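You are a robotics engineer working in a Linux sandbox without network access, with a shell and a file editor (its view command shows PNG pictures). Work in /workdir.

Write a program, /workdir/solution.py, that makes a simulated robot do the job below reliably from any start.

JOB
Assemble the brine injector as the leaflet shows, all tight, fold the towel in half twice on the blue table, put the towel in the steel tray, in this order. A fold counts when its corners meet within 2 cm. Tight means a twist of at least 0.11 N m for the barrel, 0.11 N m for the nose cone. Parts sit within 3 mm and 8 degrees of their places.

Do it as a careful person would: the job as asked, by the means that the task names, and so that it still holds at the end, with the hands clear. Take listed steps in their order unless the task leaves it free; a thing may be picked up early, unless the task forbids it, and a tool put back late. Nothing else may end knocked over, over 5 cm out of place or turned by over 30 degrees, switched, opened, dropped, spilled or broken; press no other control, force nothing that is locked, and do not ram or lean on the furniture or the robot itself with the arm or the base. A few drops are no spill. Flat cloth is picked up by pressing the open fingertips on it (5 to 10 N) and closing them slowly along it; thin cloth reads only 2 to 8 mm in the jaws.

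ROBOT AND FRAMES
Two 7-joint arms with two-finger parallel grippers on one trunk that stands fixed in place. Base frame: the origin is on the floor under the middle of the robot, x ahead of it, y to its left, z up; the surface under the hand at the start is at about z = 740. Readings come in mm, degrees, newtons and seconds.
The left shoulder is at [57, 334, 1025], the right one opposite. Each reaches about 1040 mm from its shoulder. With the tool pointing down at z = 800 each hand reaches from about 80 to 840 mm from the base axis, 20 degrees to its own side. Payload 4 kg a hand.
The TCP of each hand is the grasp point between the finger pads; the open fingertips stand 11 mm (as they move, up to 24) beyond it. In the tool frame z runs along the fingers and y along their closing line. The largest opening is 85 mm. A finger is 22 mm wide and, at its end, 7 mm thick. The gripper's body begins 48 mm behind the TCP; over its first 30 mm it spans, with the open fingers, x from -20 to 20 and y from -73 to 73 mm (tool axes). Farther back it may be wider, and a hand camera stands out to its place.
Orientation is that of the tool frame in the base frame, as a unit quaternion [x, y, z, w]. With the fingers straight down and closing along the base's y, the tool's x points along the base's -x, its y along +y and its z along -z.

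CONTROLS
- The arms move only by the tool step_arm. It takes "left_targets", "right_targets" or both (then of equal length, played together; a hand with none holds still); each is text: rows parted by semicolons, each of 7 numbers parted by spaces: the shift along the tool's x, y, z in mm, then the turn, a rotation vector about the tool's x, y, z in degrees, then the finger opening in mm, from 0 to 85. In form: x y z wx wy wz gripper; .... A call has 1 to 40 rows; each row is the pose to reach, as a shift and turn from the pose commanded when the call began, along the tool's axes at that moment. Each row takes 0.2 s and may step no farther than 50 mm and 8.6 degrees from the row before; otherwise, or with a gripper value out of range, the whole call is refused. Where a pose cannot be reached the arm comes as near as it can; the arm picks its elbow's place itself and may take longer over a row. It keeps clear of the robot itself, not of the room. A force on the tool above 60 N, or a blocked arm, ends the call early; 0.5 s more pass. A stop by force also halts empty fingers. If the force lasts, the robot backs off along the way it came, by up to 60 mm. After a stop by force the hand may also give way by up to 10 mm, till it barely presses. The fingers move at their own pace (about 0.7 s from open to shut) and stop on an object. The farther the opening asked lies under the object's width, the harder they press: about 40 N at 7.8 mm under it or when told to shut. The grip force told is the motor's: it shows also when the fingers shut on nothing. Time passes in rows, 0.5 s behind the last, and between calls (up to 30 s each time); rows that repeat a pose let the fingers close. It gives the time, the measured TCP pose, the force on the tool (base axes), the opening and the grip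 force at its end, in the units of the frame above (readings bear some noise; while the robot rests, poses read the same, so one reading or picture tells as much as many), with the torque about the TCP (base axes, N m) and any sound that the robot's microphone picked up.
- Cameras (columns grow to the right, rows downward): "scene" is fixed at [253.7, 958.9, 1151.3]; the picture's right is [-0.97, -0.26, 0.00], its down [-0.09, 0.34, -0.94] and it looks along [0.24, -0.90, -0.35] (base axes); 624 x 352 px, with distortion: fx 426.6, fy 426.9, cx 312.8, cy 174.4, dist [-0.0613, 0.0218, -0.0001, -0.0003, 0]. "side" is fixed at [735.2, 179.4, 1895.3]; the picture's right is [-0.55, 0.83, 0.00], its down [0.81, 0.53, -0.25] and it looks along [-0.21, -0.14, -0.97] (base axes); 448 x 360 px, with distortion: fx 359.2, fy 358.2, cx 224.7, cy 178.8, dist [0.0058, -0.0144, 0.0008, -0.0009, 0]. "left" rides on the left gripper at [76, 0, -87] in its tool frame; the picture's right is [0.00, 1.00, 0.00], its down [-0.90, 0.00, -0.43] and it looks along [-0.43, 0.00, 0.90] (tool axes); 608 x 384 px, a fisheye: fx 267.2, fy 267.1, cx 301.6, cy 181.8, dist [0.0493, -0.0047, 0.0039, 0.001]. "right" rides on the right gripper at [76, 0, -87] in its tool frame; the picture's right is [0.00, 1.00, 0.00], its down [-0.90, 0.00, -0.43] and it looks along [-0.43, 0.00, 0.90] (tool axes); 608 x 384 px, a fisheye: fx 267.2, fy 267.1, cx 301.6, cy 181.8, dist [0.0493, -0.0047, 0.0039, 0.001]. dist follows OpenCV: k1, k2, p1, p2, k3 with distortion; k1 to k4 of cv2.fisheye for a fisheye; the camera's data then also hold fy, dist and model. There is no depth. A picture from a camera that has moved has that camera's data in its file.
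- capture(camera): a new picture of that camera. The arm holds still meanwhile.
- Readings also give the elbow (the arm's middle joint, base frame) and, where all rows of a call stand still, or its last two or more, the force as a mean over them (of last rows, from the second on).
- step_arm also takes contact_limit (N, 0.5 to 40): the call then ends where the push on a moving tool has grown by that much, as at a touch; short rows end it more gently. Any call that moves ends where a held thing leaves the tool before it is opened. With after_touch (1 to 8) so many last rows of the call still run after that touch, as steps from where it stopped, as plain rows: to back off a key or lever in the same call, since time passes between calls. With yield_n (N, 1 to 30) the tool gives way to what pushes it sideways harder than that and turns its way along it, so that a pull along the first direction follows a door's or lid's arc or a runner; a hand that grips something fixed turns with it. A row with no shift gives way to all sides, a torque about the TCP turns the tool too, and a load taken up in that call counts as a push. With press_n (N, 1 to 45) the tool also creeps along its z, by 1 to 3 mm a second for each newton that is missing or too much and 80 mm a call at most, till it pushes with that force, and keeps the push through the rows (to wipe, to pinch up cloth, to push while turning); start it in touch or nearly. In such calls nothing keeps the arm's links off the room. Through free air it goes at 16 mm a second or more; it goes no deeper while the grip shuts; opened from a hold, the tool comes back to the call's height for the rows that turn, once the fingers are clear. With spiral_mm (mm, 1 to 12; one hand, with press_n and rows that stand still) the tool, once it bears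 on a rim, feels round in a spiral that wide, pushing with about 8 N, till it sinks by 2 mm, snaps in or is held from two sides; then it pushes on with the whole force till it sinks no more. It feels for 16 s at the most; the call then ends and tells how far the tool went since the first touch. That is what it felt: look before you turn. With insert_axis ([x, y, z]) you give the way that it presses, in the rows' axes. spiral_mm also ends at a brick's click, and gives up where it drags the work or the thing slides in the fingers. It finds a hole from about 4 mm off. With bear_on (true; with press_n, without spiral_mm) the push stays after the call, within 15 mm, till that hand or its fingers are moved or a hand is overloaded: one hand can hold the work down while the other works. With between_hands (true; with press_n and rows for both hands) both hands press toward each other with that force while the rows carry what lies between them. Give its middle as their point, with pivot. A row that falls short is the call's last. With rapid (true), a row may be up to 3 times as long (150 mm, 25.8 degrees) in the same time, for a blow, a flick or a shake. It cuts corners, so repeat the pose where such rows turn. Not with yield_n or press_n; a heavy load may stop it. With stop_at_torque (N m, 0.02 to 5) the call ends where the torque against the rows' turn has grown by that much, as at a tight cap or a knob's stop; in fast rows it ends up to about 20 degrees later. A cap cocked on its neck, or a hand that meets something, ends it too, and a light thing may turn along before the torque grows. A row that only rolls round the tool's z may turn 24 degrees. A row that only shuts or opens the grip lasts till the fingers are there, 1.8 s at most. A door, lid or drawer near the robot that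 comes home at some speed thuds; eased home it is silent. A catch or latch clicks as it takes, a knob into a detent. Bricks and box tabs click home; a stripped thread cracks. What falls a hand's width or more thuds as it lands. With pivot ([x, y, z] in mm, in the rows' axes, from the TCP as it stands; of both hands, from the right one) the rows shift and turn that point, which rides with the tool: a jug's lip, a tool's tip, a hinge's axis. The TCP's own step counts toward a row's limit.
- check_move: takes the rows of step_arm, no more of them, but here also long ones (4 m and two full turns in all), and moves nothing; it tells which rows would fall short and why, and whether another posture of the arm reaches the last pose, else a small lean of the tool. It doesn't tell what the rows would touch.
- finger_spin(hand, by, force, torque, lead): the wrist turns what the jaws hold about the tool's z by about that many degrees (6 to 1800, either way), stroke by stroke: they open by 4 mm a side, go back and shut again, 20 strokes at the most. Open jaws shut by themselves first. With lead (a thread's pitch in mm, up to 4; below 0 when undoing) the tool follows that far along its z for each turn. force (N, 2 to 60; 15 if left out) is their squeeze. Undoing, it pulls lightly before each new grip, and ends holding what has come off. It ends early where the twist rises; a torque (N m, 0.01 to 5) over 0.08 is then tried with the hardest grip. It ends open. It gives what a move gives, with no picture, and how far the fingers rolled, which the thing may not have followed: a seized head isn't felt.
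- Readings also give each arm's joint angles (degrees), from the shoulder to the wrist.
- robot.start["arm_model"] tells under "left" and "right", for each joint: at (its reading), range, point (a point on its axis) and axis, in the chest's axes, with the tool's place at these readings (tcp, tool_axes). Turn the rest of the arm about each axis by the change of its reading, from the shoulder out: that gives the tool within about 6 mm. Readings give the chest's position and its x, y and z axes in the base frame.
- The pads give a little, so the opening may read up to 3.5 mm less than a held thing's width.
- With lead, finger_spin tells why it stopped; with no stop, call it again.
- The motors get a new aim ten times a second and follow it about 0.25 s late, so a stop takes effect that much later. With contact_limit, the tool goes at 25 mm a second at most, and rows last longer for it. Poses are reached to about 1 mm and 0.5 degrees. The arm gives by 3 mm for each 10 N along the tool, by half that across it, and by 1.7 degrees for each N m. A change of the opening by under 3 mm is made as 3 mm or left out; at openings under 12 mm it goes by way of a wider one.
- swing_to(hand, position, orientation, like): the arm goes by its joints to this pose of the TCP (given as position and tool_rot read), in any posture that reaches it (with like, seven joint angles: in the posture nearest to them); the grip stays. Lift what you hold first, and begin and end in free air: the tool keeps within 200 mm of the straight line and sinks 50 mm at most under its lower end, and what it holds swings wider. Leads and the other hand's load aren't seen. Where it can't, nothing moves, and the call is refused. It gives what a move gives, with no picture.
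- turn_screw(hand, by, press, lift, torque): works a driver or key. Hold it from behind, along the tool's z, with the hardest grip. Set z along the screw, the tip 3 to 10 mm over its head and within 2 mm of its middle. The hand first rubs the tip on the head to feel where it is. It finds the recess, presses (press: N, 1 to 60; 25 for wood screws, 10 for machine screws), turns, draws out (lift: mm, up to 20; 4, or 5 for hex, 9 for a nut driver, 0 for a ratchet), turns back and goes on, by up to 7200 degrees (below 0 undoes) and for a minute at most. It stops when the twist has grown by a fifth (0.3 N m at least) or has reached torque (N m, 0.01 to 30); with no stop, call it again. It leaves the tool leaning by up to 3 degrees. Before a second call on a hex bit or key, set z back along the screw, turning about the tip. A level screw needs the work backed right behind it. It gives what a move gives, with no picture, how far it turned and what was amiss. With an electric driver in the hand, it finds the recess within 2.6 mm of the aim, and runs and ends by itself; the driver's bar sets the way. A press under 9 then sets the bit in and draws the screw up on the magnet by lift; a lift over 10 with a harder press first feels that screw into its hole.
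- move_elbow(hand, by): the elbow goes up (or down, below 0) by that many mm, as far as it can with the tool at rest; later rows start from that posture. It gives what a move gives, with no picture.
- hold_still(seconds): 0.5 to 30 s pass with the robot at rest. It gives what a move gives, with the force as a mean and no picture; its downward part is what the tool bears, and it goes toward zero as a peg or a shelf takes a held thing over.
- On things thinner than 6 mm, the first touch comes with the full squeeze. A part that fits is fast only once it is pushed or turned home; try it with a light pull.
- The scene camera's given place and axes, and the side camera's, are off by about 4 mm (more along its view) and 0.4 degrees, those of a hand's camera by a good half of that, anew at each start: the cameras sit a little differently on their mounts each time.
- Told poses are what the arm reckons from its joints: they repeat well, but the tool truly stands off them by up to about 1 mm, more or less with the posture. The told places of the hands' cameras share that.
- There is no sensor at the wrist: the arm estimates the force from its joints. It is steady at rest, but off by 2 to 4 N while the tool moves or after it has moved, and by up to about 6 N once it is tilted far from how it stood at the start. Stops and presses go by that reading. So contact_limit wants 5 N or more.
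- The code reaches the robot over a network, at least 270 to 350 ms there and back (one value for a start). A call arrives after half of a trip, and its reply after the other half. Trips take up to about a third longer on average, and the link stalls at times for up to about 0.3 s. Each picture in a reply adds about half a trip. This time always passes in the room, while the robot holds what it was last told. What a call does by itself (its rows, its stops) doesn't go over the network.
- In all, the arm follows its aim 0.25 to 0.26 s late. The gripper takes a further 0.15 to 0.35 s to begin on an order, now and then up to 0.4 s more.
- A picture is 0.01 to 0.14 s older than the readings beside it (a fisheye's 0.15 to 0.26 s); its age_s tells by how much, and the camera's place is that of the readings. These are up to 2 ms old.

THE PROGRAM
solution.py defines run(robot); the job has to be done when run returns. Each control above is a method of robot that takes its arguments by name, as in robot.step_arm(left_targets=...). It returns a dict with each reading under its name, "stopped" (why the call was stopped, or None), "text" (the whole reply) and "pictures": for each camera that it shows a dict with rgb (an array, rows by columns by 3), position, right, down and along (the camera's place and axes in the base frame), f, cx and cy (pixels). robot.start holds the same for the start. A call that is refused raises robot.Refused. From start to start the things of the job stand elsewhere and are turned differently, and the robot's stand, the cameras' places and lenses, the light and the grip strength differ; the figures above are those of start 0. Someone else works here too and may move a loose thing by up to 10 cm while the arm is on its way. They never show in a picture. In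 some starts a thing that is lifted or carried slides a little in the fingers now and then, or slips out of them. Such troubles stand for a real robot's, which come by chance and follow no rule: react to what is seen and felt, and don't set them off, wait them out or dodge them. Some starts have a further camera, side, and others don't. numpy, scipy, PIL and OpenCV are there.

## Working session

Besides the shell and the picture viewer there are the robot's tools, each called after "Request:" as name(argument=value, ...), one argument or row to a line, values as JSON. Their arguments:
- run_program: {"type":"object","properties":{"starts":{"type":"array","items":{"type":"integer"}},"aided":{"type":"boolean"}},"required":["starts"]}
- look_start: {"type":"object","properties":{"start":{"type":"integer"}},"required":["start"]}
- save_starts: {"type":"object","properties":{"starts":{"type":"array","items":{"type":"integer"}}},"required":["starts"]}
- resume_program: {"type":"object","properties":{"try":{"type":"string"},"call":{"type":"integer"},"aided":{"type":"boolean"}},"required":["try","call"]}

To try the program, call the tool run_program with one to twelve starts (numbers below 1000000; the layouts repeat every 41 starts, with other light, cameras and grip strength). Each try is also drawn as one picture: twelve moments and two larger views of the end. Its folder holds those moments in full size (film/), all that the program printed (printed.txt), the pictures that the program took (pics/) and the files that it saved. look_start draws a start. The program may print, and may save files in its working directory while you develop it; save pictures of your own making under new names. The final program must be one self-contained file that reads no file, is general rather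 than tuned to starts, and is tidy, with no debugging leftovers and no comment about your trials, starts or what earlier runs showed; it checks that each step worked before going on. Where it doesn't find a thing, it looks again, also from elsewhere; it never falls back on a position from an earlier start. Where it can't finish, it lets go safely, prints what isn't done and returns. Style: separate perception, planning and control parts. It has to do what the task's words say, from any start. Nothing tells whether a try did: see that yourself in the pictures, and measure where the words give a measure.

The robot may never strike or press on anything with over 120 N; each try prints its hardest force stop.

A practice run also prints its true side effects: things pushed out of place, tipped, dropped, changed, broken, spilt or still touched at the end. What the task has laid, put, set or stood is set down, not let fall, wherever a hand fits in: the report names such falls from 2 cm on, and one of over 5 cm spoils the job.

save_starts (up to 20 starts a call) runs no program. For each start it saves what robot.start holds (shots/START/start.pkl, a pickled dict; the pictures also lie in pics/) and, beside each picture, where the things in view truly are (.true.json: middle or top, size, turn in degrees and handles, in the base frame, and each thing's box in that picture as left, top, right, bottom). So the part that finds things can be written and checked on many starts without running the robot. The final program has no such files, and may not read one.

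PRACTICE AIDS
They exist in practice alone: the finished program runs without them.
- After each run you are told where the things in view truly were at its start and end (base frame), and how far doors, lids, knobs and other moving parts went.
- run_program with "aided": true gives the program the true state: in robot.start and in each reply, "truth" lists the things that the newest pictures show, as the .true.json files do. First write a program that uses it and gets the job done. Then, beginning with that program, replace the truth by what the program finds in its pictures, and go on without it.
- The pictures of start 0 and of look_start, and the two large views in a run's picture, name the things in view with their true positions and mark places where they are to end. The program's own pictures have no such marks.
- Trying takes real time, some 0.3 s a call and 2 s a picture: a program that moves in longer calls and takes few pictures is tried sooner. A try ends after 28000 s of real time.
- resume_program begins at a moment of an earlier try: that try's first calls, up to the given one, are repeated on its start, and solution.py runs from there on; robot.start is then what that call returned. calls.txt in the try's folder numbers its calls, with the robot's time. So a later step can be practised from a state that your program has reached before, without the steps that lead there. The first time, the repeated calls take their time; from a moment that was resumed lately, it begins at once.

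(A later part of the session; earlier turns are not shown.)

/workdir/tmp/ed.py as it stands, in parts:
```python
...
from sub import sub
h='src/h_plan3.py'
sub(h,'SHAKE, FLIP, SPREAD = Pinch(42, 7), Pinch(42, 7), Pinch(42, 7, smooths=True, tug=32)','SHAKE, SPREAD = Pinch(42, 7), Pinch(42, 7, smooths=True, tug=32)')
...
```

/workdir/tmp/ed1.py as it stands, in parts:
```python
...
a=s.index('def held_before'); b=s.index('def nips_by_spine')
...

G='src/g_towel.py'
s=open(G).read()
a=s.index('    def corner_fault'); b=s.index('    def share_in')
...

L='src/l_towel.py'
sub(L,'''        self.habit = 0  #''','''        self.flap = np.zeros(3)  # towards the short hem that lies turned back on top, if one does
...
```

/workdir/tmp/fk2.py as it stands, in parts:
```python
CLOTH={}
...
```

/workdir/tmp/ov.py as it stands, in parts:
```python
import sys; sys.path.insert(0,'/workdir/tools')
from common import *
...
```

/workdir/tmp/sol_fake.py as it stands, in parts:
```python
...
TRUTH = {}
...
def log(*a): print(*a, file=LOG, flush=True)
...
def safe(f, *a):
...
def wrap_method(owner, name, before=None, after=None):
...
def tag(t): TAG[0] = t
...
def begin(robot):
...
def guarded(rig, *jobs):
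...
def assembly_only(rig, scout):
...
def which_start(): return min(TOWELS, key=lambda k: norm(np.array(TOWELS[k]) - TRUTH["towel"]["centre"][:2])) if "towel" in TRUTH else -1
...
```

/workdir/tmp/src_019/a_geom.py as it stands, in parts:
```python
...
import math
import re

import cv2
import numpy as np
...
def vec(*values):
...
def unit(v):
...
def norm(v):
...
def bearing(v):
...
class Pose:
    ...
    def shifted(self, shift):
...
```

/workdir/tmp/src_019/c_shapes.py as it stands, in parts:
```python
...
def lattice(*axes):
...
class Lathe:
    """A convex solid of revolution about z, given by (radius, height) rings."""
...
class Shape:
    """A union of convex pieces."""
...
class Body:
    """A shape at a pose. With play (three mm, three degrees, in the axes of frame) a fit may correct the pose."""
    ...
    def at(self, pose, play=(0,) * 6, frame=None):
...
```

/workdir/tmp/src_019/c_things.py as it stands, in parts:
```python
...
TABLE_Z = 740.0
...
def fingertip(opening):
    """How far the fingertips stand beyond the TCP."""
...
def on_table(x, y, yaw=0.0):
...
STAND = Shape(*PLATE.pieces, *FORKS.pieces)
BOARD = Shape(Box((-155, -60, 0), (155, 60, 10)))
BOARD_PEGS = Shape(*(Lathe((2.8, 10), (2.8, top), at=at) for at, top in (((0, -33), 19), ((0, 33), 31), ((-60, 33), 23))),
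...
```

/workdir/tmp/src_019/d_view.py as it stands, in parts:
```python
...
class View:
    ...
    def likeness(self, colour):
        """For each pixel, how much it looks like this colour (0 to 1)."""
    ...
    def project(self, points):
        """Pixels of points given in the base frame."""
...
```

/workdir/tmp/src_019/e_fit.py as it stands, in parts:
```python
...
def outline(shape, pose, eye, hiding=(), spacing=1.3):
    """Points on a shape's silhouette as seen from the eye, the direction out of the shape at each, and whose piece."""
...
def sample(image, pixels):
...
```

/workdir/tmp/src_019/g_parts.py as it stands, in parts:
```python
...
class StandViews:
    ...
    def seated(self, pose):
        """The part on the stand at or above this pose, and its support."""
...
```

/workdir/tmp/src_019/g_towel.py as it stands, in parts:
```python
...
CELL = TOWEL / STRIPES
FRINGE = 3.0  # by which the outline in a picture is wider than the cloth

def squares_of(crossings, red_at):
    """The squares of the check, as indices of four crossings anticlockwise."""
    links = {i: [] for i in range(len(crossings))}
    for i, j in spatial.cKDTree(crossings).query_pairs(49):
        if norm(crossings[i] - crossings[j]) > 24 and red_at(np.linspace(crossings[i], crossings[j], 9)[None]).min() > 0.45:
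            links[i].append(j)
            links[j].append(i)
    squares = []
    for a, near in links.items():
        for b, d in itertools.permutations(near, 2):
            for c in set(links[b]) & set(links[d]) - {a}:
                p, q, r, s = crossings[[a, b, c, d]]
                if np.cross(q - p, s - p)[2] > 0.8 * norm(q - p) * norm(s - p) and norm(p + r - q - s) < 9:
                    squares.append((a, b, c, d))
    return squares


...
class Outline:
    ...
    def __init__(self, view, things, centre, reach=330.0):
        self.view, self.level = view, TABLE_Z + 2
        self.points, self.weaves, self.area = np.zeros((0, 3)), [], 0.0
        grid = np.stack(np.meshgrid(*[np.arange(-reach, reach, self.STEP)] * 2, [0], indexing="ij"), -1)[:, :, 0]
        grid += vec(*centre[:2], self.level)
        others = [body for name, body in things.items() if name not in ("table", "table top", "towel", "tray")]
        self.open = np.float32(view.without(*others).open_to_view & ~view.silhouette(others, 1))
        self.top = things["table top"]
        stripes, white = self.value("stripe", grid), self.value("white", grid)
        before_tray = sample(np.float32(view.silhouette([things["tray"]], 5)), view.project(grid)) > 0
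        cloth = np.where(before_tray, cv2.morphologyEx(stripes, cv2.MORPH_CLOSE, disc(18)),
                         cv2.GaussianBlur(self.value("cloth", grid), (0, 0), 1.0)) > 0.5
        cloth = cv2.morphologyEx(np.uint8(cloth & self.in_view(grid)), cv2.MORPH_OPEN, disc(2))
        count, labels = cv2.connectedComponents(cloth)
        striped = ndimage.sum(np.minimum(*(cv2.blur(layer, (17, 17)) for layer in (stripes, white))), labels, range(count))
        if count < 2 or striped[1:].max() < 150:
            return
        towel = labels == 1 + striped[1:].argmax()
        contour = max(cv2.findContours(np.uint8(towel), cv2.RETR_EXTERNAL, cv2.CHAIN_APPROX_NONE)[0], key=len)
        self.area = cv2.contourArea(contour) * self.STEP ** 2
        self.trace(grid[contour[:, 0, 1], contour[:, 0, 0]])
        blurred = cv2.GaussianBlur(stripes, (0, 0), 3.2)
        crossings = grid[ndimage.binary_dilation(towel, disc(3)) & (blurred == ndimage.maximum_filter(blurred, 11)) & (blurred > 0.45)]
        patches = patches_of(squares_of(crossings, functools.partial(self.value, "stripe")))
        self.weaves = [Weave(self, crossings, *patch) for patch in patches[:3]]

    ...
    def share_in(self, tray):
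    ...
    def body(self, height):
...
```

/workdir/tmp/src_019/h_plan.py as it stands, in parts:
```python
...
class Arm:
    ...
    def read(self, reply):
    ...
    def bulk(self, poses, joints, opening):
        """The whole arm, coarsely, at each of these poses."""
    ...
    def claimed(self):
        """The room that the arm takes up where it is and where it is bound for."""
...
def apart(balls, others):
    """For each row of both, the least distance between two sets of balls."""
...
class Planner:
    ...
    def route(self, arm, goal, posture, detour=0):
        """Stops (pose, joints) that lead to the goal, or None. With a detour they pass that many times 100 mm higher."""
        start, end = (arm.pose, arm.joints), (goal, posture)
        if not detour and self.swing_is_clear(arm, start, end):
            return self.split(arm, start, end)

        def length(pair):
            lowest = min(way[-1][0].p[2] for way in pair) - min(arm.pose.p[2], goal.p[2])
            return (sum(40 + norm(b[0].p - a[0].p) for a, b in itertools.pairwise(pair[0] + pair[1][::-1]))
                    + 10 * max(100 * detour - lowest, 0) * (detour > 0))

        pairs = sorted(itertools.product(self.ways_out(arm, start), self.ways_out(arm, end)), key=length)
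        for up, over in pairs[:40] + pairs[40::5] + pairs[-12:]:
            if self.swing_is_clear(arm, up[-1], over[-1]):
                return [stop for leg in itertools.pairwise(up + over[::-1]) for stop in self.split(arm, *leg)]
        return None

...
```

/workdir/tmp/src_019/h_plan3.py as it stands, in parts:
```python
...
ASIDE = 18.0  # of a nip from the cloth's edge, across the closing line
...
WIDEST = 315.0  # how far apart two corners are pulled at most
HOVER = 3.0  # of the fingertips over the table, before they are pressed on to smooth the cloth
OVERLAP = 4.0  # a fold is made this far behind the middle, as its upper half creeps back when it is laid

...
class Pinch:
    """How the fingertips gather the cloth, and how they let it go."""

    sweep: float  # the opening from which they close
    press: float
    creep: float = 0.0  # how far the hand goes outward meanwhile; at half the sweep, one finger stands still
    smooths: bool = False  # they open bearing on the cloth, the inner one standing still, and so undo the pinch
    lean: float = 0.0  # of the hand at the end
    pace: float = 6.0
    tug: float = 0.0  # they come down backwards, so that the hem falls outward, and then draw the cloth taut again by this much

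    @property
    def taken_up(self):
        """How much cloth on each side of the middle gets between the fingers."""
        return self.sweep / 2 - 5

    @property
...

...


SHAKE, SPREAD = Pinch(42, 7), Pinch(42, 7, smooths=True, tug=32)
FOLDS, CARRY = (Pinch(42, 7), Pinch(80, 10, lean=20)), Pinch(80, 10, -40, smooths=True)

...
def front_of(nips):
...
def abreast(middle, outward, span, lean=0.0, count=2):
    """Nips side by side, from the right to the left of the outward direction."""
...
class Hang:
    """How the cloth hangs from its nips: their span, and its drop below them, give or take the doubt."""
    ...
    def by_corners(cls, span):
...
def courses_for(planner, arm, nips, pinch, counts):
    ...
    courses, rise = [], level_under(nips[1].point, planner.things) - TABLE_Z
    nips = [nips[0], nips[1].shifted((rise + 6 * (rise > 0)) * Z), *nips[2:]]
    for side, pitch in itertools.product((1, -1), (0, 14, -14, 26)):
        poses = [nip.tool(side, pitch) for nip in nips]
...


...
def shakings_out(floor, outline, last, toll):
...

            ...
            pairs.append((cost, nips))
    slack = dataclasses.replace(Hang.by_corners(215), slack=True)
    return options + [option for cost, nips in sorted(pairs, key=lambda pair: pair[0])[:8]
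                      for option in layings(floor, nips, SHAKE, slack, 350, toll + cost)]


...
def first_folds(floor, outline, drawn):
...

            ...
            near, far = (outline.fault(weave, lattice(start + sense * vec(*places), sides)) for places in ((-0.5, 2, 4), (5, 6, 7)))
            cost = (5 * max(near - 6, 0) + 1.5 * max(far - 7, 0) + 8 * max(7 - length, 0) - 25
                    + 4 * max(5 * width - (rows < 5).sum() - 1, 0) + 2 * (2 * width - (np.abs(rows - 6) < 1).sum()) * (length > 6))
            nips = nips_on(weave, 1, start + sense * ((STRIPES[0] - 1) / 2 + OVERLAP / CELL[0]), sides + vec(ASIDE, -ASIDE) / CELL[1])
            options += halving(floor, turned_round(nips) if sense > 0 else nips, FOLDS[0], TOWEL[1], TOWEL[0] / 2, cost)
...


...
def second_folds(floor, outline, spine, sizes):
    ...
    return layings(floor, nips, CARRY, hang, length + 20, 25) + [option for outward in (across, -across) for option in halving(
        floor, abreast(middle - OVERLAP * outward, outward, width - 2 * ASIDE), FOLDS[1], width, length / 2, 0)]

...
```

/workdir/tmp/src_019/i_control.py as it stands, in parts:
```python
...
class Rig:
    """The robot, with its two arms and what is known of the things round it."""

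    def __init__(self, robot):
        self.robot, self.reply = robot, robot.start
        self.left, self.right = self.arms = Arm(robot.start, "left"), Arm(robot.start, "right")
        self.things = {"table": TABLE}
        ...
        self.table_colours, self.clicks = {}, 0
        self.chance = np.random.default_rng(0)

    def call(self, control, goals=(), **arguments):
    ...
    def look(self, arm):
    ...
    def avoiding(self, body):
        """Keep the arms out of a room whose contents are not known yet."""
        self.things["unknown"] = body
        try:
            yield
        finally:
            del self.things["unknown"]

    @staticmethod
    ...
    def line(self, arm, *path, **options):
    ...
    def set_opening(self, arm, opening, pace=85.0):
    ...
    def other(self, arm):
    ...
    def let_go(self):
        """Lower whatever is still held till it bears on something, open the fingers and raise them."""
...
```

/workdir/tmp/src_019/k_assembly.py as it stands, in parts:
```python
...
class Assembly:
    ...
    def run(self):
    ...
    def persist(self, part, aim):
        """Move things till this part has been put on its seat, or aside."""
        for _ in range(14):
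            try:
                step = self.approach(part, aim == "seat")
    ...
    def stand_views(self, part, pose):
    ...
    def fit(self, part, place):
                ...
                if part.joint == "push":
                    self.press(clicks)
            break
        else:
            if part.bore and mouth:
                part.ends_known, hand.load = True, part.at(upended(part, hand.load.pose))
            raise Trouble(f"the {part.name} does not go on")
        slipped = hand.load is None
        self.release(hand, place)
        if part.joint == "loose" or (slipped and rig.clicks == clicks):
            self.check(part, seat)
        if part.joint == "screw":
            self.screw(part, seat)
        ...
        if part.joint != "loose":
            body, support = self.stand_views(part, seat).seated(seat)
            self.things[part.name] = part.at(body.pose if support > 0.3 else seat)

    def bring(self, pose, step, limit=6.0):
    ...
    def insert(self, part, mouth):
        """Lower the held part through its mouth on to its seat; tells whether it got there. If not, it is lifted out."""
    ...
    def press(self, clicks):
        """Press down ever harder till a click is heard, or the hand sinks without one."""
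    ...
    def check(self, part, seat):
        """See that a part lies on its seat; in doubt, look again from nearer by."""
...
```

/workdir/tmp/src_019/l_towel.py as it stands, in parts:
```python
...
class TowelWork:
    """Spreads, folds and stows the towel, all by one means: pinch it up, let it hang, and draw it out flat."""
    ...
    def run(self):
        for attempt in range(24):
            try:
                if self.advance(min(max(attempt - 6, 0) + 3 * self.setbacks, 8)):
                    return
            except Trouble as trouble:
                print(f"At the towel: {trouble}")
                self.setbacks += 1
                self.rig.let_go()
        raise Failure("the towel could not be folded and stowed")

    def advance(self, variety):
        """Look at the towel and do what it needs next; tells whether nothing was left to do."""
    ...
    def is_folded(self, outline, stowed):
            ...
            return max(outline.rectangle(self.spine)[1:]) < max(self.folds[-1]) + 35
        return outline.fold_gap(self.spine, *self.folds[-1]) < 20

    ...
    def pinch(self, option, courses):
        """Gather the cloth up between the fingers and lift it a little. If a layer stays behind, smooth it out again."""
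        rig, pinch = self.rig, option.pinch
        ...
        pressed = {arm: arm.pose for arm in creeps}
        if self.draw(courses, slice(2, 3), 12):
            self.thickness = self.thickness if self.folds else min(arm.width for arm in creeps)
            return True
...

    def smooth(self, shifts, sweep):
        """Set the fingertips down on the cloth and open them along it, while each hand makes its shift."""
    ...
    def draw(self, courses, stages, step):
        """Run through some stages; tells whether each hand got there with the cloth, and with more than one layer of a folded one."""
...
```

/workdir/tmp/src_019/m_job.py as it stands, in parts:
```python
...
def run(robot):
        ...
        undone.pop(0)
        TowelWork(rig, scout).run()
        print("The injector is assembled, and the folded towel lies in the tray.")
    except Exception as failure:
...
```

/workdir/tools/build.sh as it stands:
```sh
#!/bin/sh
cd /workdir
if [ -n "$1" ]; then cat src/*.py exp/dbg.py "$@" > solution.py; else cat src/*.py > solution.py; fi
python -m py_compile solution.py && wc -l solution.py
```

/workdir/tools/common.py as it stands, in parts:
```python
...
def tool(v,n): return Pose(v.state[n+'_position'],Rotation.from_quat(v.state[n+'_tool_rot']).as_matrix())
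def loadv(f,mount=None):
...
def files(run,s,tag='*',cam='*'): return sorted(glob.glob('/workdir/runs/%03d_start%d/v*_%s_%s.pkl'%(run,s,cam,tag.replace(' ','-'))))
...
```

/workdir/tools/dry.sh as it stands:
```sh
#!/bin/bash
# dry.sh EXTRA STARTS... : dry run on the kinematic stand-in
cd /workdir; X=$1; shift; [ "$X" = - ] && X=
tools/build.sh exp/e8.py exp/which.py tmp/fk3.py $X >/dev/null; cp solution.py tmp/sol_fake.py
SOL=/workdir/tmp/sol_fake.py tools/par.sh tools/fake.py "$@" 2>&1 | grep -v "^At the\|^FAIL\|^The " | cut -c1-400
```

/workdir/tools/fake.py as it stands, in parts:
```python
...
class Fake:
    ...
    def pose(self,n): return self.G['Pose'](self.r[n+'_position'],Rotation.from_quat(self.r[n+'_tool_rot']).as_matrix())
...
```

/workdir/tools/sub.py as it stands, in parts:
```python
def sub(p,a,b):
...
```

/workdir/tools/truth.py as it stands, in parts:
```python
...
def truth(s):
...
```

```bash
cd /workdir && python tmp/f2b.py 2>&1 | cut -c1-150 | tail -50
```

```text
017:12  true 35 est 14 deep 152 wide 184 span 5 dp [ 1. -0.] unc [12. -7.] [ 5. 18.] | corners 14,-18,1 27,2,1 9,-8,6 -1,-16,7
017:12 stow true 15 est 27 deep 132 wide 181 span -5 dp [-15. -13.] unc [ 3. -3.] [  7. -19.] | corners 9,0,5 11,-10,6 -2,-9,9 3,0,11
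017:18  true 28 est 34 deep 165 wide 186 span 8 dp [16. 13.] unc [  3. -13.] [  4. -19.] | corners 19,2,1 0,-9,1 26,-15,9 24,-2,11
017:18 stow true 58 est 26 deep 157 wide 184 span -5 dp [3. 8.] unc [26.  7.] [  5. -26.] | corners 0,-29,5 22,7,5 48,-3,12 44,6,13
017:22  true 31 est 25 deep 155 wide 185 span 5 dp [6. 1.] unc [25. -1.] [16. 21.] | corners -2,-7,1 24,1,5 26,1,6 24,1,8
017:22 stow true 30 est 9 deep 142 wide 186 span 3 dp [ -0. -14.] unc [ 2. -9.] [ 6. 12.] | corners -3,-10,5 19,0,9 26,-3,10 22,-6,14
017:32  true 31 est 28 deep 161 wide 187 span 11 dp [13.  8.] unc [14. -6.] [  2. -19.] | corners 24,2,1 -5,-7,1 15,0,2 9,-5,5
017:32 stow true 20 est 25 deep 136 wide 179 span 1 dp [-13. -13.] unc [  6. -10.] [  7. -23.] | corners 13,2,5 -1,3,5 17,6,7 7,-8,9
017:38  true 17 est 13 deep 153 wide 185 span 7 dp [5. 2.] unc [ 5. -7.] [ 4. 23.] | corners 3,0,1 12,-2,1 -3,-9,1 6,-13,6
017:38 stow true 16 est 52 deep 120 wide 180 span 4 dp [-26. -28.] unc [-1. -8.] [-1. 15.] | corners 2,-6,5 6,-6,6 5,-1,7 2,-17,10
017:40  true 28 est 27 deep 162 wide 189 span 10 dp [12.  8.] unc [ 10. -19.] [ 18. -16.] | corners 25,3,1 0,-1,1 13,-8,8 10,-20,15
017:40 stow true 28 est 24 deep 136 wide 181 span -0 dp [-11. -17.] unc [ 20. -13.] [ 30. -12.] | corners 13,-14,5 0,0,5 22,-3,13 23,-14,24
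017:48  true 13 est 7 deep 153 wide 184 span 5 dp [3. 1.] unc [ 2. -3.] [  2. -19.] | corners 11,2,1 4,-1,1 0,-1,1 2,-4,4
017:48 stow true 24 est 55 deep 119 wide 179 span 2 dp [-28. -30.] unc [ -2. -19.] [ 14. -38.] | corners 3,0,5 2,-2,5 2,-4,8 0,-23,9
017:63  true 29 est 33 deep 165 wide 183 span 4 dp [16.  9.] unc [ 3. -7.] [-18.  21.] | corners -1,-6,1 19,0,1 27,-2,11 27,0,14
017:7  true 27 est 47 deep 172 wide 188 span 13 dp [23. 14.] unc [ 7. -7.] [  2. -29.] | corners 23,4,1 0,-6,1 24,-9,4 27,-6,13
017:7 stow true 29 est 24 deep 133 wide 180 span 1 dp [-12. -26.] unc [ 2. -4.] [  5. -20.] | corners 18,1,5 -2,-4,5 25,-4,8 26,-2,17
017:79  true 17 est 19 deep 159 wide 186 span 8 dp [9. 5.] unc [14. -2.] [ 7. 22.] | corners 11,3,1 -2,0,1 -2,-6,7 10,-2,10
017:79 stow true 15 est 26 deep 136 wide 183 span 9 dp [-12. -15.] unc [10. -9.] [ 7. 21.] | corners 0,0,5 1,0,7 0,-7,13 8,-10,14
018:12  true 24 est 29 deep 162 wide 193 span 21 dp [10.  1.] unc [  4. -17.] [  3. -18.] | corners 19,-7,1 0,0,1 12,-20,5 2,-16,9
018:40  true 9 est 8 deep 152 wide 185 span 7 dp [ 2. -0.] unc [ 3. -1.] [  1. -24.] | corners 0,-8,1 5,-5,1 0,-1,7 3,0,8
018:40 stow true 7 est 33 deep 133 wide 184 span 6 dp [-16. -19.] unc [3. 0.] [ -5. -22.] | corners -2,-6,5 -3,-6,7 0,0,14 0,-1,15
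018:40 stow true 13 est 27 deep 133 wide 184 span 5 dp [-13. -19.] unc [ 1. -3.] [  1. -22.] | corners -2,-6,1 -5,-11,1 2,0,6 0,-3,8
018:40 stow true 12 est 48 deep 125 wide 180 span 7 dp [-24. -26.] unc [  5. -40.] [ -6. -23.] | corners -4,-7,5 -6,-8,5 2,0,12 1,-3,14
018:40 stow true 27 est 30 deep 129 wide 187 span 8 dp [-14. -22.] unc [ 10. -42.] [  3. -24.] | corners 0,-9,1 -7,-24,1 6,-1,10 4,-4,12
018:53  true 13 est 16 deep 159 wide 183 span 2 dp [8. 6.] unc [11.  1.] [  6. -21.] | corners 1,-9,4 0,-2,6 11,0,7 9,0,11
018:53 stow true 13 est 12 deep 147 wide 183 span 3 dp [-1. -3.] unc [12. -0.] [  7. -28.] | corners 4,-3,8 0,-9,8 -2,-5,10 10,-3,14
018:53 stow true 14 est 72 deep 138 wide 184 span 2 dp [ -9. -15.] unc [85.  6.] [ 69. -20.] | corners 2,-3,2 -2,-5,3 0,-1,4 11,-2,8
019:0  true 28 est 31 deep 162 wide 186 span 8 dp [15.  8.] unc [20.  1.] [  5. -26.] | corners 17,-2,1 13,-9,2 18,0,5 -2,-17,6
019:28  true 42 est 51 deep 170 wide 185 span 8 dp [25. 14.] unc [38. -7.] [ 25. -20.] | corners 32,3,1 -2,-15,1 39,-6,5 37,-4,8
019:6  true 34 est 26 deep 161 wide 185 span 2 dp [13.  8.] unc [26.  0.] [ 14. -20.] | corners 30,-13,1 -2,-3,6 20,-3,8 24,-2,16
```

```bash
cd /workdir && cat > tmp/ed20.py <<'EOF'
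import sys; sys.path.insert(0,'/workdir/tools')
from sub import sub
# assembly
sub('src/k_assembly.py', '''            self.press(clicks)
            self.rig.line(self.hand, access.over, step=8)
            self.rig.line(self.hand, access.over)
        if self.rig.clicks == clicks:
            self.check(part, seat)
            print(f"The {part.name} is on its seat, but it did not click")
''', '''            self.press(clicks)
            if access.hold.width:
                self.rig.set_opening(self.hand, access.hold.width + 10)
            self.rig.line(self.hand, access.over, step=8)
            self.rig.line(self.hand, access.over)
        if self.rig.clicks == clicks:
            print(f"The {part.name} did not click")
''')
sub('src/k_assembly.py', '''            body, support = self.stand_views(part, seat).seated(seat)
            self.things[part.name] = part.at(body.pose if support > 0.3 else seat)
''', '''            self.check(part, seat)
''')
# route
sub('src/h_plan.py', '''        start, end = (arm.pose, arm.joints), (goal, posture)
        if not detour and''', '''        start, end = (arm.pose, arm.joints), (goal, posture)
        if any(apart(arm.bulk([goal], [posture], arm.width), other.claimed()[None]) < 0 for other in self.arms if other is not arm):
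            return None
        if not detour and''')
# rig
sub('src/i_control.py', '''        """Keep the arms out of a room whose contents are not known yet."""
        self.things["unknown"] = body
        try:
            yield
        finally:
            del self.things["unknown"]
''', '''        """Keep the arms out of some room for a while."""
        self.things["barred"] = body
        try:
            yield
        finally:
            del self.things["barred"]

    def attempts(self):
        """Count the attempts at a step for as long as there is time."""
        return itertools.takewhile(lambda _: time.time() < self.deadline, itertools.count())
''')
sub('src/i_control.py', '''    """The robot, with its two arms and what is known of the things round it."""

''', '''    """The robot, with its two arms and what is known of the things round it."""

    TIME_ALLOWED = 26000.0  # seconds, after which nothing new is begun

''')
sub('src/i_control.py', '''        self.chance = np.random.default_rng(0)
''', '''        self.chance, self.deadline = np.random.default_rng(0), time.time() + self.TIME_ALLOWED
''')
sub('src/a_geom.py', 'import re\n', 'import re\nimport time\n')
sub('src/k_assembly.py', '        for _ in range(14):\n', '        for _ in itertools.islice(self.rig.attempts(), 14):\n')
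sub('src/g_towel.py', '("table", "table top", "towel", "tray")', '("table", "table top", "towel", "tray", "barred")')
sub('src/c_things.py', '''BOARD = Shape(''', '''ROUND_INJECTOR = Shape(Lathe((32, 0), (32, 185), (20, 250)))
BOARD = Shape(''')
# towel perception
sub('src/g_towel.py', '''def squares_of(crossings''', '''def overhangs(view, foot, way, inward):
    """How far two layers of cloth reach along a way from the foot of the fingers that lift them.

    The longer one ends where the table shows, and the top one half a square beyond its last stripe."""
    pixels = view.project(vec(*foot[:2], TABLE_Z + 4) + lattice(range(-4, 29, 4), range(40, 170)).reshape(9, -1, 2) @ [inward, way])
    counts = 30 + (sample(view.likeness("cloth"), pixels)[:, 30:] > 0.5).cumprod(1).sum(1)
    stripes = [row[max(count, 43) - np.arange(1, 43)] for row, count in zip(sample(view.likeness("stripe"), pixels), counts)]
    last_stripe = 10 + ndimage.uniform_filter1d(np.median(stripes, axis=0), 7, mode="constant")[10:].argmax()
    return 40 + np.median(counts) - vec(0, max(last_stripe - CELL[1] / 2 - FRINGE, 0))


def squares_of(crossings''')
# towel planning
sub('src/h_plan3.py', '''OVERLAP = 4.0  # a fold is made this far behind the middle, as its upper half creeps back when it is laid''',
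    '''OVERLAP = 4.0  # the first fold is made this far behind the middle, as its upper half creeps back when it is laid''')
sub('src/h_plan3.py', '''    pace: float = 6.0
''', '''    pace: float = 6.0  # of the fingers, for each row
    drift: float = 0.0  # how far they slide away from the shoulder as they are pressed on
''')
sub('src/h_plan3.py', 'Pinch(80, 10, lean=20))', 'Pinch(72, 10, lean=20, pace=3, drift=4))')
sub('src/h_plan3.py', '''    nips = [nips[0], nips[1].shifted((rise + 6 * (rise > 0)) * Z), *nips[2:]]
''', '''    homeward = unit((arm.kinematics.shoulder - nips[1].point) * [1, 1, 0])
    nips = [nips[0], nips[1].shifted((rise + 6 * (rise > 0)) * Z + pinch.drift * homeward), *nips[2:]]
''')
sub('src/h_plan3.py', '''    slack = dataclasses.replace(Hang.by_corners(215), slack=True)
''', '''    slack = dataclasses.replace(Hang.by_corners(215), span=WIDEST - 6, slack=True)
''')
sub('src/h_plan3.py', '''            cost = (5 * max(near - 6, 0) + 1.5 * max(far - 7, 0) + 8 * max(7 - length, 0) - 25
                    + 4 * max(5 * width - (rows < 5).sum() - 1, 0) + 2 * (2 * width - (np.abs(rows - 6) < 1).sum()) * (length > 6))
''', '''            cost = (15 * max(near - 6, 0) + 4.5 * max(far - 7, 0) + 24 * max(7 - length, 0) - 25
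                    + 12 * max(5 * width - (rows < 5).sum() - 1, 0) + 6 * (2 * width - (np.abs(rows - 6) < 1).sum()) * (length > 6))
''')
sub('src/h_plan3.py', 'abreast(middle - OVERLAP * outward, outward, width - 2 * ASIDE)', 'abreast(middle, outward, width - 2 * ASIDE)')
# towel control
sub('src/l_towel.py', '''        for attempt in range(24):
            try:
                if self.advance(min(max(attempt - 6, 0) + 3 * self.setbacks, 8)):
                    return
            except Trouble as trouble:
                print(f"At the towel: {trouble}")
                self.setbacks += 1
                self.rig.let_go()
        raise''', '''        for attempt in self.rig.attempts():
            try:
                if self.advance(min(max(attempt - 6, 0) + 3 * self.setbacks, 8)):
                    return
            except Trouble as trouble:
                print(f"At the towel: {trouble}")
                self.setbacks += 1
                self.rig.let_go()
            if self.setbacks > 12:
                break
        raise''')
sub('src/l_towel.py', '*self.folds[-1]) < 20', '*self.folds[-1]) < (14.5, 19)[len(self.folds) - 1]')
sub('src/l_towel.py', '''        if self.draw(courses, slice(2, 3), 12):
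''', '''        if self.draw(courses, slice(2, 3), 12) and (pinch is not FOLDS[1] or self.holds_evenly(option, list(creeps))):
''')
sub('src/l_towel.py', '''and lift it a little. If a layer stays behind, smooth it out again."""''', '''and lift it a little. If the hold is no good, smooth it out again."""''')
sub('src/l_towel.py', '''    def smooth(self, shifts, sweep):''', '''    def holds_evenly(self, option, arms):
        """Whether both hands have shut on the folded towel, and its four corners are equally far from them."""
        inner, outer = sorted(arms, key=lambda arm: -arm.pose.p @ self.spine)
        view, foot, front = self.rig.look(outer), outer.pose @ (fingertip(0) * Z), front_of(option.nips)
        reaches = [overhangs(view, foot, way, unit((inner.pose.p - outer.pose.p) * [1, 1, 0])) for way in (front, -front)]
        return max(inner.width, outer.width) < 9 + self.setbacks and np.ptp(reaches) < 11 + 2 * self.setbacks

    def smooth(self, shifts, sweep):''')
sub('src/m_job.py', '''        TowelWork(rig, scout).run()
''', '''        with rig.avoiding(Body(ROUND_INJECTOR, rig.things["stand"].pose)):
            TowelWork(rig, scout).run()
''')
EOF
python tmp/ed20.py && tools/build.sh && grep -n "def lattice" -A6 src/a_geom.py; grep -n "def sample" -A8 src/*.py; cat tmp/fk4.py tmp/fk6.py | head -60; grep -n "class Lathe" -A25 src/c_shapes.py
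```

```text
3214 solution.py
src/c_shapes.py:24:    def samples(self, step):
src/c_shapes.py-25-        return lattice(*(spaced(low, high, step) for low, high in zip(self.low, self.high)))
src/c_shapes.py-26-
src/c_shapes.py-27-
src/c_shapes.py-28-class Lathe:
src/c_shapes.py-29-    """A convex solid of revolution about z, given by (radius, height) rings."""
src/c_shapes.py-30-
src/c_shapes.py-31-    CIRCLE = np.array([heading(a) for a in np.arange(0, 360, 7.5)])
src/c_shapes.py-32-
--
src/c_shapes.py:45:    def samples(self, step):
src/c_shapes.py-46-        return np.concatenate([self.at + np.interp(z, self.heights, self.radii) * self.CIRCLE[::6] + z * Z
src/c_shapes.py-47-                               for z in spaced(self.heights[0], self.heights[-1], step)])
src/c_shapes.py-48-
src/c_shapes.py-49-
src/c_shapes.py-50-class Heap:
src/c_shapes.py-51-    """A convex solid that tapers upwards from a level outline."""
src/c_shapes.py-52-
src/c_shapes.py-53-    colour = None
--
src/c_shapes.py:76:    def samples(self, step=10.0):
src/c_shapes.py-77-        return np.concatenate([piece.samples(step) for piece in self.pieces])
src/c_shapes.py-78-
src/c_shapes.py-79-
src/c_shapes.py-80-class Body:
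src/c_shapes.py-81-    """A shape at a pose. With play (three mm, three degrees, in the axes of frame) a fit may correct the pose."""
src/c_shapes.py-82-
src/c_shapes.py-83-    def __init__(self, shape, pose, play=(0,) * 6, frame=None, colour=None):
src/c_shapes.py-84-        self.shape, self.pose, self.colour = shape, pose, colour
--
src/e_fit.py:62:def sample(image, pixels):
src/e_fit.py-63-    pixels = pixels.astype(np.float32)
src/e_fit.py-64-    return cv2.remap(image, pixels[..., 0], pixels[..., 1], cv2.INTER_LINEAR, borderMode=cv2.BORDER_REPLICATE)
src/e_fit.py-65-
src/e_fit.py-66-
src/e_fit.py-67-class Sighting:
src/e_fit.py-68-    """A body in a view. The view's pose may be corrected through a mount."""
src/e_fit.py-69-
src/e_fit.py-70-    STEP = 0.5
def run(robot):
    rig, scout = begin(robot)
    guarded(rig, lambda: towel_only(rig, scout))
exec(open('/workdir/exp/e15.py').read())
CAP_S = 900
def corners():
    L, W = CLOTH['size']
    return CLOTH['pose'] @ np.array([(-L / 2, s * W / 2, 3) for s in (-1, -1, 1, 1)])
def true_gap(n): return 10
_h3 = TowelWork.handle
def handle(self, options, outline):
    r = _h3(self, options, outline)
    if r and r.pinch is CARRY: CLOTH.update(pose=on_table(*self.spot[:2], bearing(self.spine)))
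    return r
TowelWork.handle = handle
28:class Lathe:
29-    """A convex solid of revolution about z, given by (radius, height) rings."""
30-
31-    CIRCLE = np.array([heading(a) for a in np.arange(0, 360, 7.5)])
32-
33-    def __init__(self, *rings, at=(0.0, 0.0), colour=None):
34-        self.colour = colour
35-        self.radii, self.heights = np.array(rings, float).T
36-        self.at = vec(*at, 0)
37-        self.vertices = self.skin = np.concatenate([self.at + r * self.CIRCLE + z * Z for r, z in rings])
38-
39-    def distance(self, points):
40-        q = points - self.at
41-        radial = np.hypot(q[..., 0], q[..., 1]) - np.interp(q[..., 2], self.heights, self.radii)
42-        axial = np.maximum(self.heights[0] - q[..., 2], q[..., 2] - self.heights[-1])
43-        return np.hypot(np.maximum(radial, 0), np.maximum(axial, 0)) + np.minimum(np.maximum(radial, axial), 0)
44-
45-    def samples(self, step):
46-        return np.concatenate([self.at + np.interp(z, self.heights, self.radii) * self.CIRCLE[::6] + z * Z
47-                               for z in spaced(self.heights[0], self.heights[-1], step)])
48-
49-
50-class Heap:
51-    """A convex solid that tapers upwards from a level outline."""
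52-
53-    colour = None
```

```bash
cd /workdir && cat > tmp/ov2.py <<'EOF'
import sys; sys.path.insert(0,'/workdir/tools')
from common import *
for s in (28,0,16,6,40,79):
    fs=files(19,s,'lifted')
    for k in range(0,len(fs),2):
        vs=[loadv(f) for f in fs[k:k+2]]
        if len(vs)<2 or vs[0].cam==vs[1].cam: continue
        hands=[tool(v,v.cam) for v in vs]; feet=[h@(fingertip(0)*Z) for h in hands]
        outward=unit(np.cross(feet[1]-feet[0],Z)); c=np.array(vs[0].truth['towel']['own_corners'],float)
        i=int(norm(c.mean(0)[:2]-feet[1][:2])<70); x=(c-feet[i])@outward
        r=[overhangs(vs[i],feet[i],w,unit((feet[1-i]-feet[i])*[1,1,0])) for w in (outward,-outward)]
        print(s,k//2,np.round(r).ravel(),'ptp %.0f'%np.ptp(r),'true ptp %.0f'%np.ptp(abs(x)))
EOF
python tmp/ov2.py; head -12 tools/common.py; cat tmp/fk3.py | head -40
```

```text
28 0 [122. 111.  95.  95.] ptp 27 true ptp 29
0 0 [120. 114.  99.  98.] ptp 22 true ptp 25
16 0 [118. 117.  98.  98.] ptp 20 true ptp 24
16 1 [113. 113.  96.  95.] ptp 18 true ptp 27
6 0 [116. 112.  94.  94.] ptp 22 true ptp 23
40 0 [116. 115. 109. 100.] ptp 16 true ptp 17
40 1 [114. 113. 108.  99.] ptp 15 true ptp 25
40 2 [111. 110. 112. 105.] ptp 7 true ptp 13
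40 3 [114. 113. 106. 101.] ptp 13 true ptp 15
40 4 [111. 110. 107.  99.] ptp 12 true ptp 14
40 5 [114. 113. 106. 103.] ptp 11 true ptp 14
40 6 [115. 114. 103.  98.] ptp 17 true ptp 16
40 7 [115. 114. 105. 100.] ptp 15 true ptp 16
40 8 [130. 129. 106.  99.] ptp 31 true ptp 34
40 9 [114. 113. 107. 100.] ptp 14 true ptp 22
40 10 [107. 106. 110. 100.] ptp 10 true ptp 16
40 11 [116. 115. 107.  97.] ptp 19 true ptp 20
40 12 [117. 116. 106. 100.] ptp 17 true ptp 18
40 13 [113. 112. 104. 101.] ptp 12 true ptp 19
40 14 [109. 108. 101.  99.] ptp 10 true ptp 17
40 15 [97. 97. 97. 97.] ptp 0 true ptp 5
40 16 [110. 109. 106. 105.] ptp 5 true ptp 7
79 0 [110. 109. 109. 107.] ptp 3 true ptp 5
79 1 [110. 109. 108. 106.] ptp 4 true ptp 6
79 2 [109. 108. 109. 109.] ptp 1 true ptp 2
79 3 [107. 107.  98.  97.] ptp 10 true ptp 12
79 4 [107. 107. 108. 108.] ptp 1 true ptp 1
79 5 [103. 103. 103. 100.] ptp 3 true ptp 7
79 6 [104. 103.  96.  96.] ptp 8 true ptp 12
79 7 [114. 113. 116. 116.] ptp 3 true ptp 5
79 8 [105. 104. 104. 104.] ptp 1 true ptp 3
79 9 [104. 103. 105. 101.] ptp 4 true ptp 9
79 10 [100. 100.  92.  84.] ptp 16 true ptp 13
79 11 [88. 88. 89. 79.] ptp 10 true ptp 11
79 12 [ 97.  97. 101.  89.] ptp 12 true ptp 21
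import sys,glob,pickle,json,os,time
sys.path.insert(0,'/workdir/src'); sys.path.insert(0,'/workdir/tools')
for _f in sorted(glob.glob('/workdir/src/*.py')): exec(compile(open(_f).read(),_f,'exec'))
from mont import mont
from truth import truth,starts
np.set_printoptions(precision=2,suppress=True,linewidth=170)
I=Pose(np.zeros(3))
def tool(v,n): return Pose(v.state[n+'_position'],Rotation.from_quat(v.state[n+'_tool_rot']).as_matrix())
def loadv(f,mount=None):
    d=pickle.load(open(f,'rb')); cam=os.path.basename(f).split('_')[1]
    v=View(d['pic'],d.get('table',{}).get(cam)); v.state=d['state']; v.data=d; v.file=f; v.cam=cam; v.told=v.pose
    v.truth={{'steel tray':'tray'}.get(t['name'],t['name']):t for t in d.get('truth') or []}
exec(open('/workdir/tmp/fk2.py').read())
def pickle_dump(*a): pass
pickle = type('P', (), {'dump': staticmethod(pickle_dump)})
def find_furniture(views):
    T = TRUTH; t = np.array(T['blue table']['top']); b = T['drying board']
    l = T.get('leaflet', {'yaw': -90, 'centre': t + [130, 10, 0]}); R = turn(Z, wrap(l['yaw'] + 90, 180))
    th = {'table top': Body(TABLE_TOP, Pose(t)), 'stand': Body(STAND, Pose(t + [-50, 245, 0]), colour='white'), 'board': Body(BOARD, on_table(*b['centre'][:2], b['yaw'] + 90)),
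          'tray': Body(TRAY, on_table(*T['tray'].get('top', T['tray'].get('centre'))[:2], T['tray']['yaw'])), 'leaflet': Body(LEAFLET, Pose(vec(*l['centre'][:2], 740) - R @ vec(96, 0, 0), R @ LEAFLET_LEAN))}
    th["leaflet's foot"] = Body(LEAFLET_FOOT, Pose(th['leaflet'].pose.p, R))
    CLOTH.update(pose=on_table(*T['towel']['centre'][:2], 37 * SEED), size=(230, 220), cut=(-10, -120)[SEED % 2]); CLOTH['tray'] = th['tray']
    return {n: (b, 1) for n, b in th.items()}
def find_tray(views): return CLOTH['tray'], 1
def camera_mount(*a): return Pose(np.zeros(3))
def refine(body, *a, **k): return body, 1
def find_towel(*a): return heap_round(np.array(TRUTH['towel']['centre']) + 95 * Lathe.CIRCLE, 55)
def search(part, *a): return true_body(part.name), 0.9
def recognise(part, views, spot, things, reach): return things[part.name], 0.9
class Evidence:
    def __init__(self, view, part, things): self.part = part
def match(*a): return 0.9
Scout.mind_board = lambda self, view: True
class StandViews:
    known = []
    def __init__(self, views, things, part, pose): self.things, self.part = things, part
    def mouth(self): return self.things['stand'].pose @ vec(self.part.place, 0, self.part.entry)
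    def held(self, pose, tool): return self.part.at(pose)
    def seated(self, pose): return self.part.at(pose), 0.9
_take, _bring, _release, _press = Assembly.take, Assembly.bring, Assembly.release, Assembly.press
def take(self, step): self.rig.robot.robot.grip = step.pick.hold.width; self.part = step.part; return _take(self, step)
def release(self, arm, access): _release(self, arm, access); self.rig.robot.robot.grip = 2.5
def bring(self, pose, step, limit=6):
    low = TABLE_Z + self.part.seat + 1 - pose.p[2]
    _bring(self, pose.shifted(max(low, 0) * Z), step, limit); return low > 0
def press(self, clicks): self.rig.clicks += (SEED % 2 == 0 or not self.hand.load)
Assembly.take, Assembly.bring, Assembly.release, Assembly.press = take, bring, release, press
_pinch = TowelWork.pinch
def pinch(self, *a): self.rig.robot.robot.grip = self.rig.robot.robot.cloth = 2.2 + 1.3 * len(self.folds); return _pinch(self, *a)
TowelWork.pinch = pinch
_handle2 = TowelWork.handle
def handle(self, options, outline):
```

```bash
cd /workdir && cat > exp/e16.py <<'EOF'
class TimeUp(BaseException): pass
def cap_time(rig, limit):
    old, t0 = Rig.call, time.time()
    def call(self, *a, **k):
        if time.time() - t0 > limit or self.reply['t'] > CAP_S: raise TimeUp()
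        return old(self, *a, **k)
    Rig.call = call
def corners(): return np.array(TRUTH['towel']['own_corners'], float)
def true_gap(n):
    g = sorted(norm((a - b)[:2]) for a, b in itertools.combinations(corners(), 2))
    return g[1] if n == 1 else g[-1]
_is_folded = TowelWork.is_folded
def is_folded(self, outline, stowed):
    r = _is_folded(self, outline, stowed)
    log('PRINT fold', len(self.folds), 'stowed' * bool(stowed), 'seen', r, 'true %s' % safe(lambda: round(true_gap(len(self.folds)))), 'in %.2f' % outline.share_in(self.rig.things['tray']))
    return r
TowelWork.is_folded = is_folded
def cy_coords(nips):
    middle, out = np.mean([n.point for n in nips], 0), front_of(nips); c = corners() - middle
    return np.c_[c @ out, c @ np.cross(Z, out), c[:, 2]]
def note(what, nips): log('CY', what, safe(lambda: cy_coords(nips).round().astype(int).tolist()))
def more_spies(rig):
    seen = []
    wrap_method(globals(), 'overhangs', None, lambda r, *a: seen.append(r.round().tolist()))
    wrap_method(TowelWork, 'pinch', lambda s, o, c: o.folded and s.folds and (note('start t=%.0f' % rig.reply['t'], o.nips), log('CY variant', dataclasses.astuple(o.pinch), [(k.arm.name, k.stance) for k in c])))
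    wrap_method(TowelWork, 'holds_evenly', lambda *a: tag('lifted'), lambda r, s, o, arms: (note('lifted %s %s' % (r, [a.width for a in arms]), o.nips), log('PRINT even', r, seen[-2:])))
def job(rig, scout):
    assembly_only(rig, scout); print('assembled at %.0f' % rig.reply['t']); log('WALL %.0f' % (time.time() - T0))
    with rig.avoiding(Body(ROUND_INJECTOR, rig.things["stand"].pose)):
        TowelWork(rig, scout).run()
    print('all done at %.0f' % rig.reply['t']); rig.let_go()
def run(robot):
    global T0
    Rig.TIME_ALLOWED = WALL - 300; T0 = time.time()
    rig, scout = begin(robot); more_spies(rig); log('START', which_start(), time.time())
    try:
        cap_time(rig, WALL); guarded(rig, lambda: job(rig, scout))
    except TimeUp:
        log('TIMEUP'); print('time up at %.0f' % rig.reply['t'])
    log('WALL %.0f' % (time.time() - T0))
CAP_S, WALL = 9000, 135 * 60
EOF
cat > tmp/fk7.py <<'EOF'
exec(open('/workdir/exp/e16.py').read())
CAP_S = 2500
_h3 = TowelWork.handle
def handle(self, options, outline):
    r = _h3(self, options, outline)
    if r and r.pinch is CARRY: CLOTH.update(pose=on_table(*self.spot[:2], bearing(self.spine)))
    return r
TowelWork.handle = handle
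EOF
sed -n 40,80p tmp/fk3.py; cat tools/par.sh; nproc; (time timeout 500 tools/dry.sh tmp/fk7.py 1 2 3 4) 2>&1 | tail -20
```

```text
def handle(self, options, outline):
    r = _handle2(self, options, outline)
    pass
    return r
TowelWork.handle = handle
#!/bin/bash
# par.sh script starts... : run on two cores
S=$1; shift; export OMP_NUM_THREADS=1 OPENBLAS_NUM_THREADS=1
printf '%s\n' "$@" | xargs -P2 -n1 python $S
2
assembled at 624
time up at 2503
1 sim 2503 cpu 165.7 rss 216 swings 0 {'PRINT even False [[143.0, 126.0], [149.0, 149.0]]', 'PRINT fold 1  seen False true 100 in 0.00', 'PRINT fold 1  seen True true 100 in 0.00', 'PRINT even False [[148.0, 148.0], [143.0, 126.0]]', 'PRINT assembled at 624', 'PRINT time up at 2503', 'PRINT even False [[149.0, 149.0], [143.0, 126.0]]', 'PRINT even False [[143.0, 126.0], [148.0, 148.0]]', 'PRINT ev
assembled at 683
all done at 1941
3 sim 1941 cpu 126.2 rss 226 swings 8 {'PRINT even False [[143.0, 126.0], [148.0, 148.0]]', 'PRINT fold 1  seen True true 95 in 0.00', 'PRINT even False [[142.0, 125.0], [149.0, 149.0]]', 'PRINT even False [[148.0, 148.0], [143.0, 126.0]]', 'PRINT even False [[149.0, 149.0], [143.0, 126.0]]', 'PRINT even True [[148.0, 148.0], [143.0, 126.0]]', 'PRINT all done at 1941', 'PRINT even False [[148.0, 1
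assembled at 641
time up at 2504
2 sim 2504 cpu 342.2 rss 222 swings 14 {'PRINT fold 1  seen False true 98 in 0.00', 'PRINT assembled at 641', 'PRINT time up at 2504', 'PRINT fold 1  seen True true 98 in 0.00', 'PRINT even False [[142.0, 125.0], [149.0, 149.0]]'}
assembled at 677
time up at 2502
4 sim 2502 cpu 187.7 rss 223 swings 20 {'PRINT even False [[148.0, 148.0], [143.0, 126.0]]', 'PRINT assembled at 677', 'PRINT even False [[142.0, 125.0], [149.0, 149.0]]', 'PRINT even False [[143.0, 126.0], [148.0, 148.0]]', 'PRINT time up at 2502', 'PRINT even False [[149.0, 149.0], [143.0, 126.0]]', 'PRINT fold 1  seen True true 104 in 0.00', 'PRINT fold 1  seen False true 104 in 0.00'}

real	8m1.411s
user	13m24.290s
sys	0m2.420s
```

```bash
cd /workdir && tools/build.sh exp/e8.py exp/which.py exp/e16.py && rm -rf tmp/src_020 && cp -r src tmp/src_020 && df -h /workdir | tail -1 && du -sh runs
```

```text
3401 solution.py
/dev/vda        252G  7.7G   74G  10% /
6.0G	runs
```

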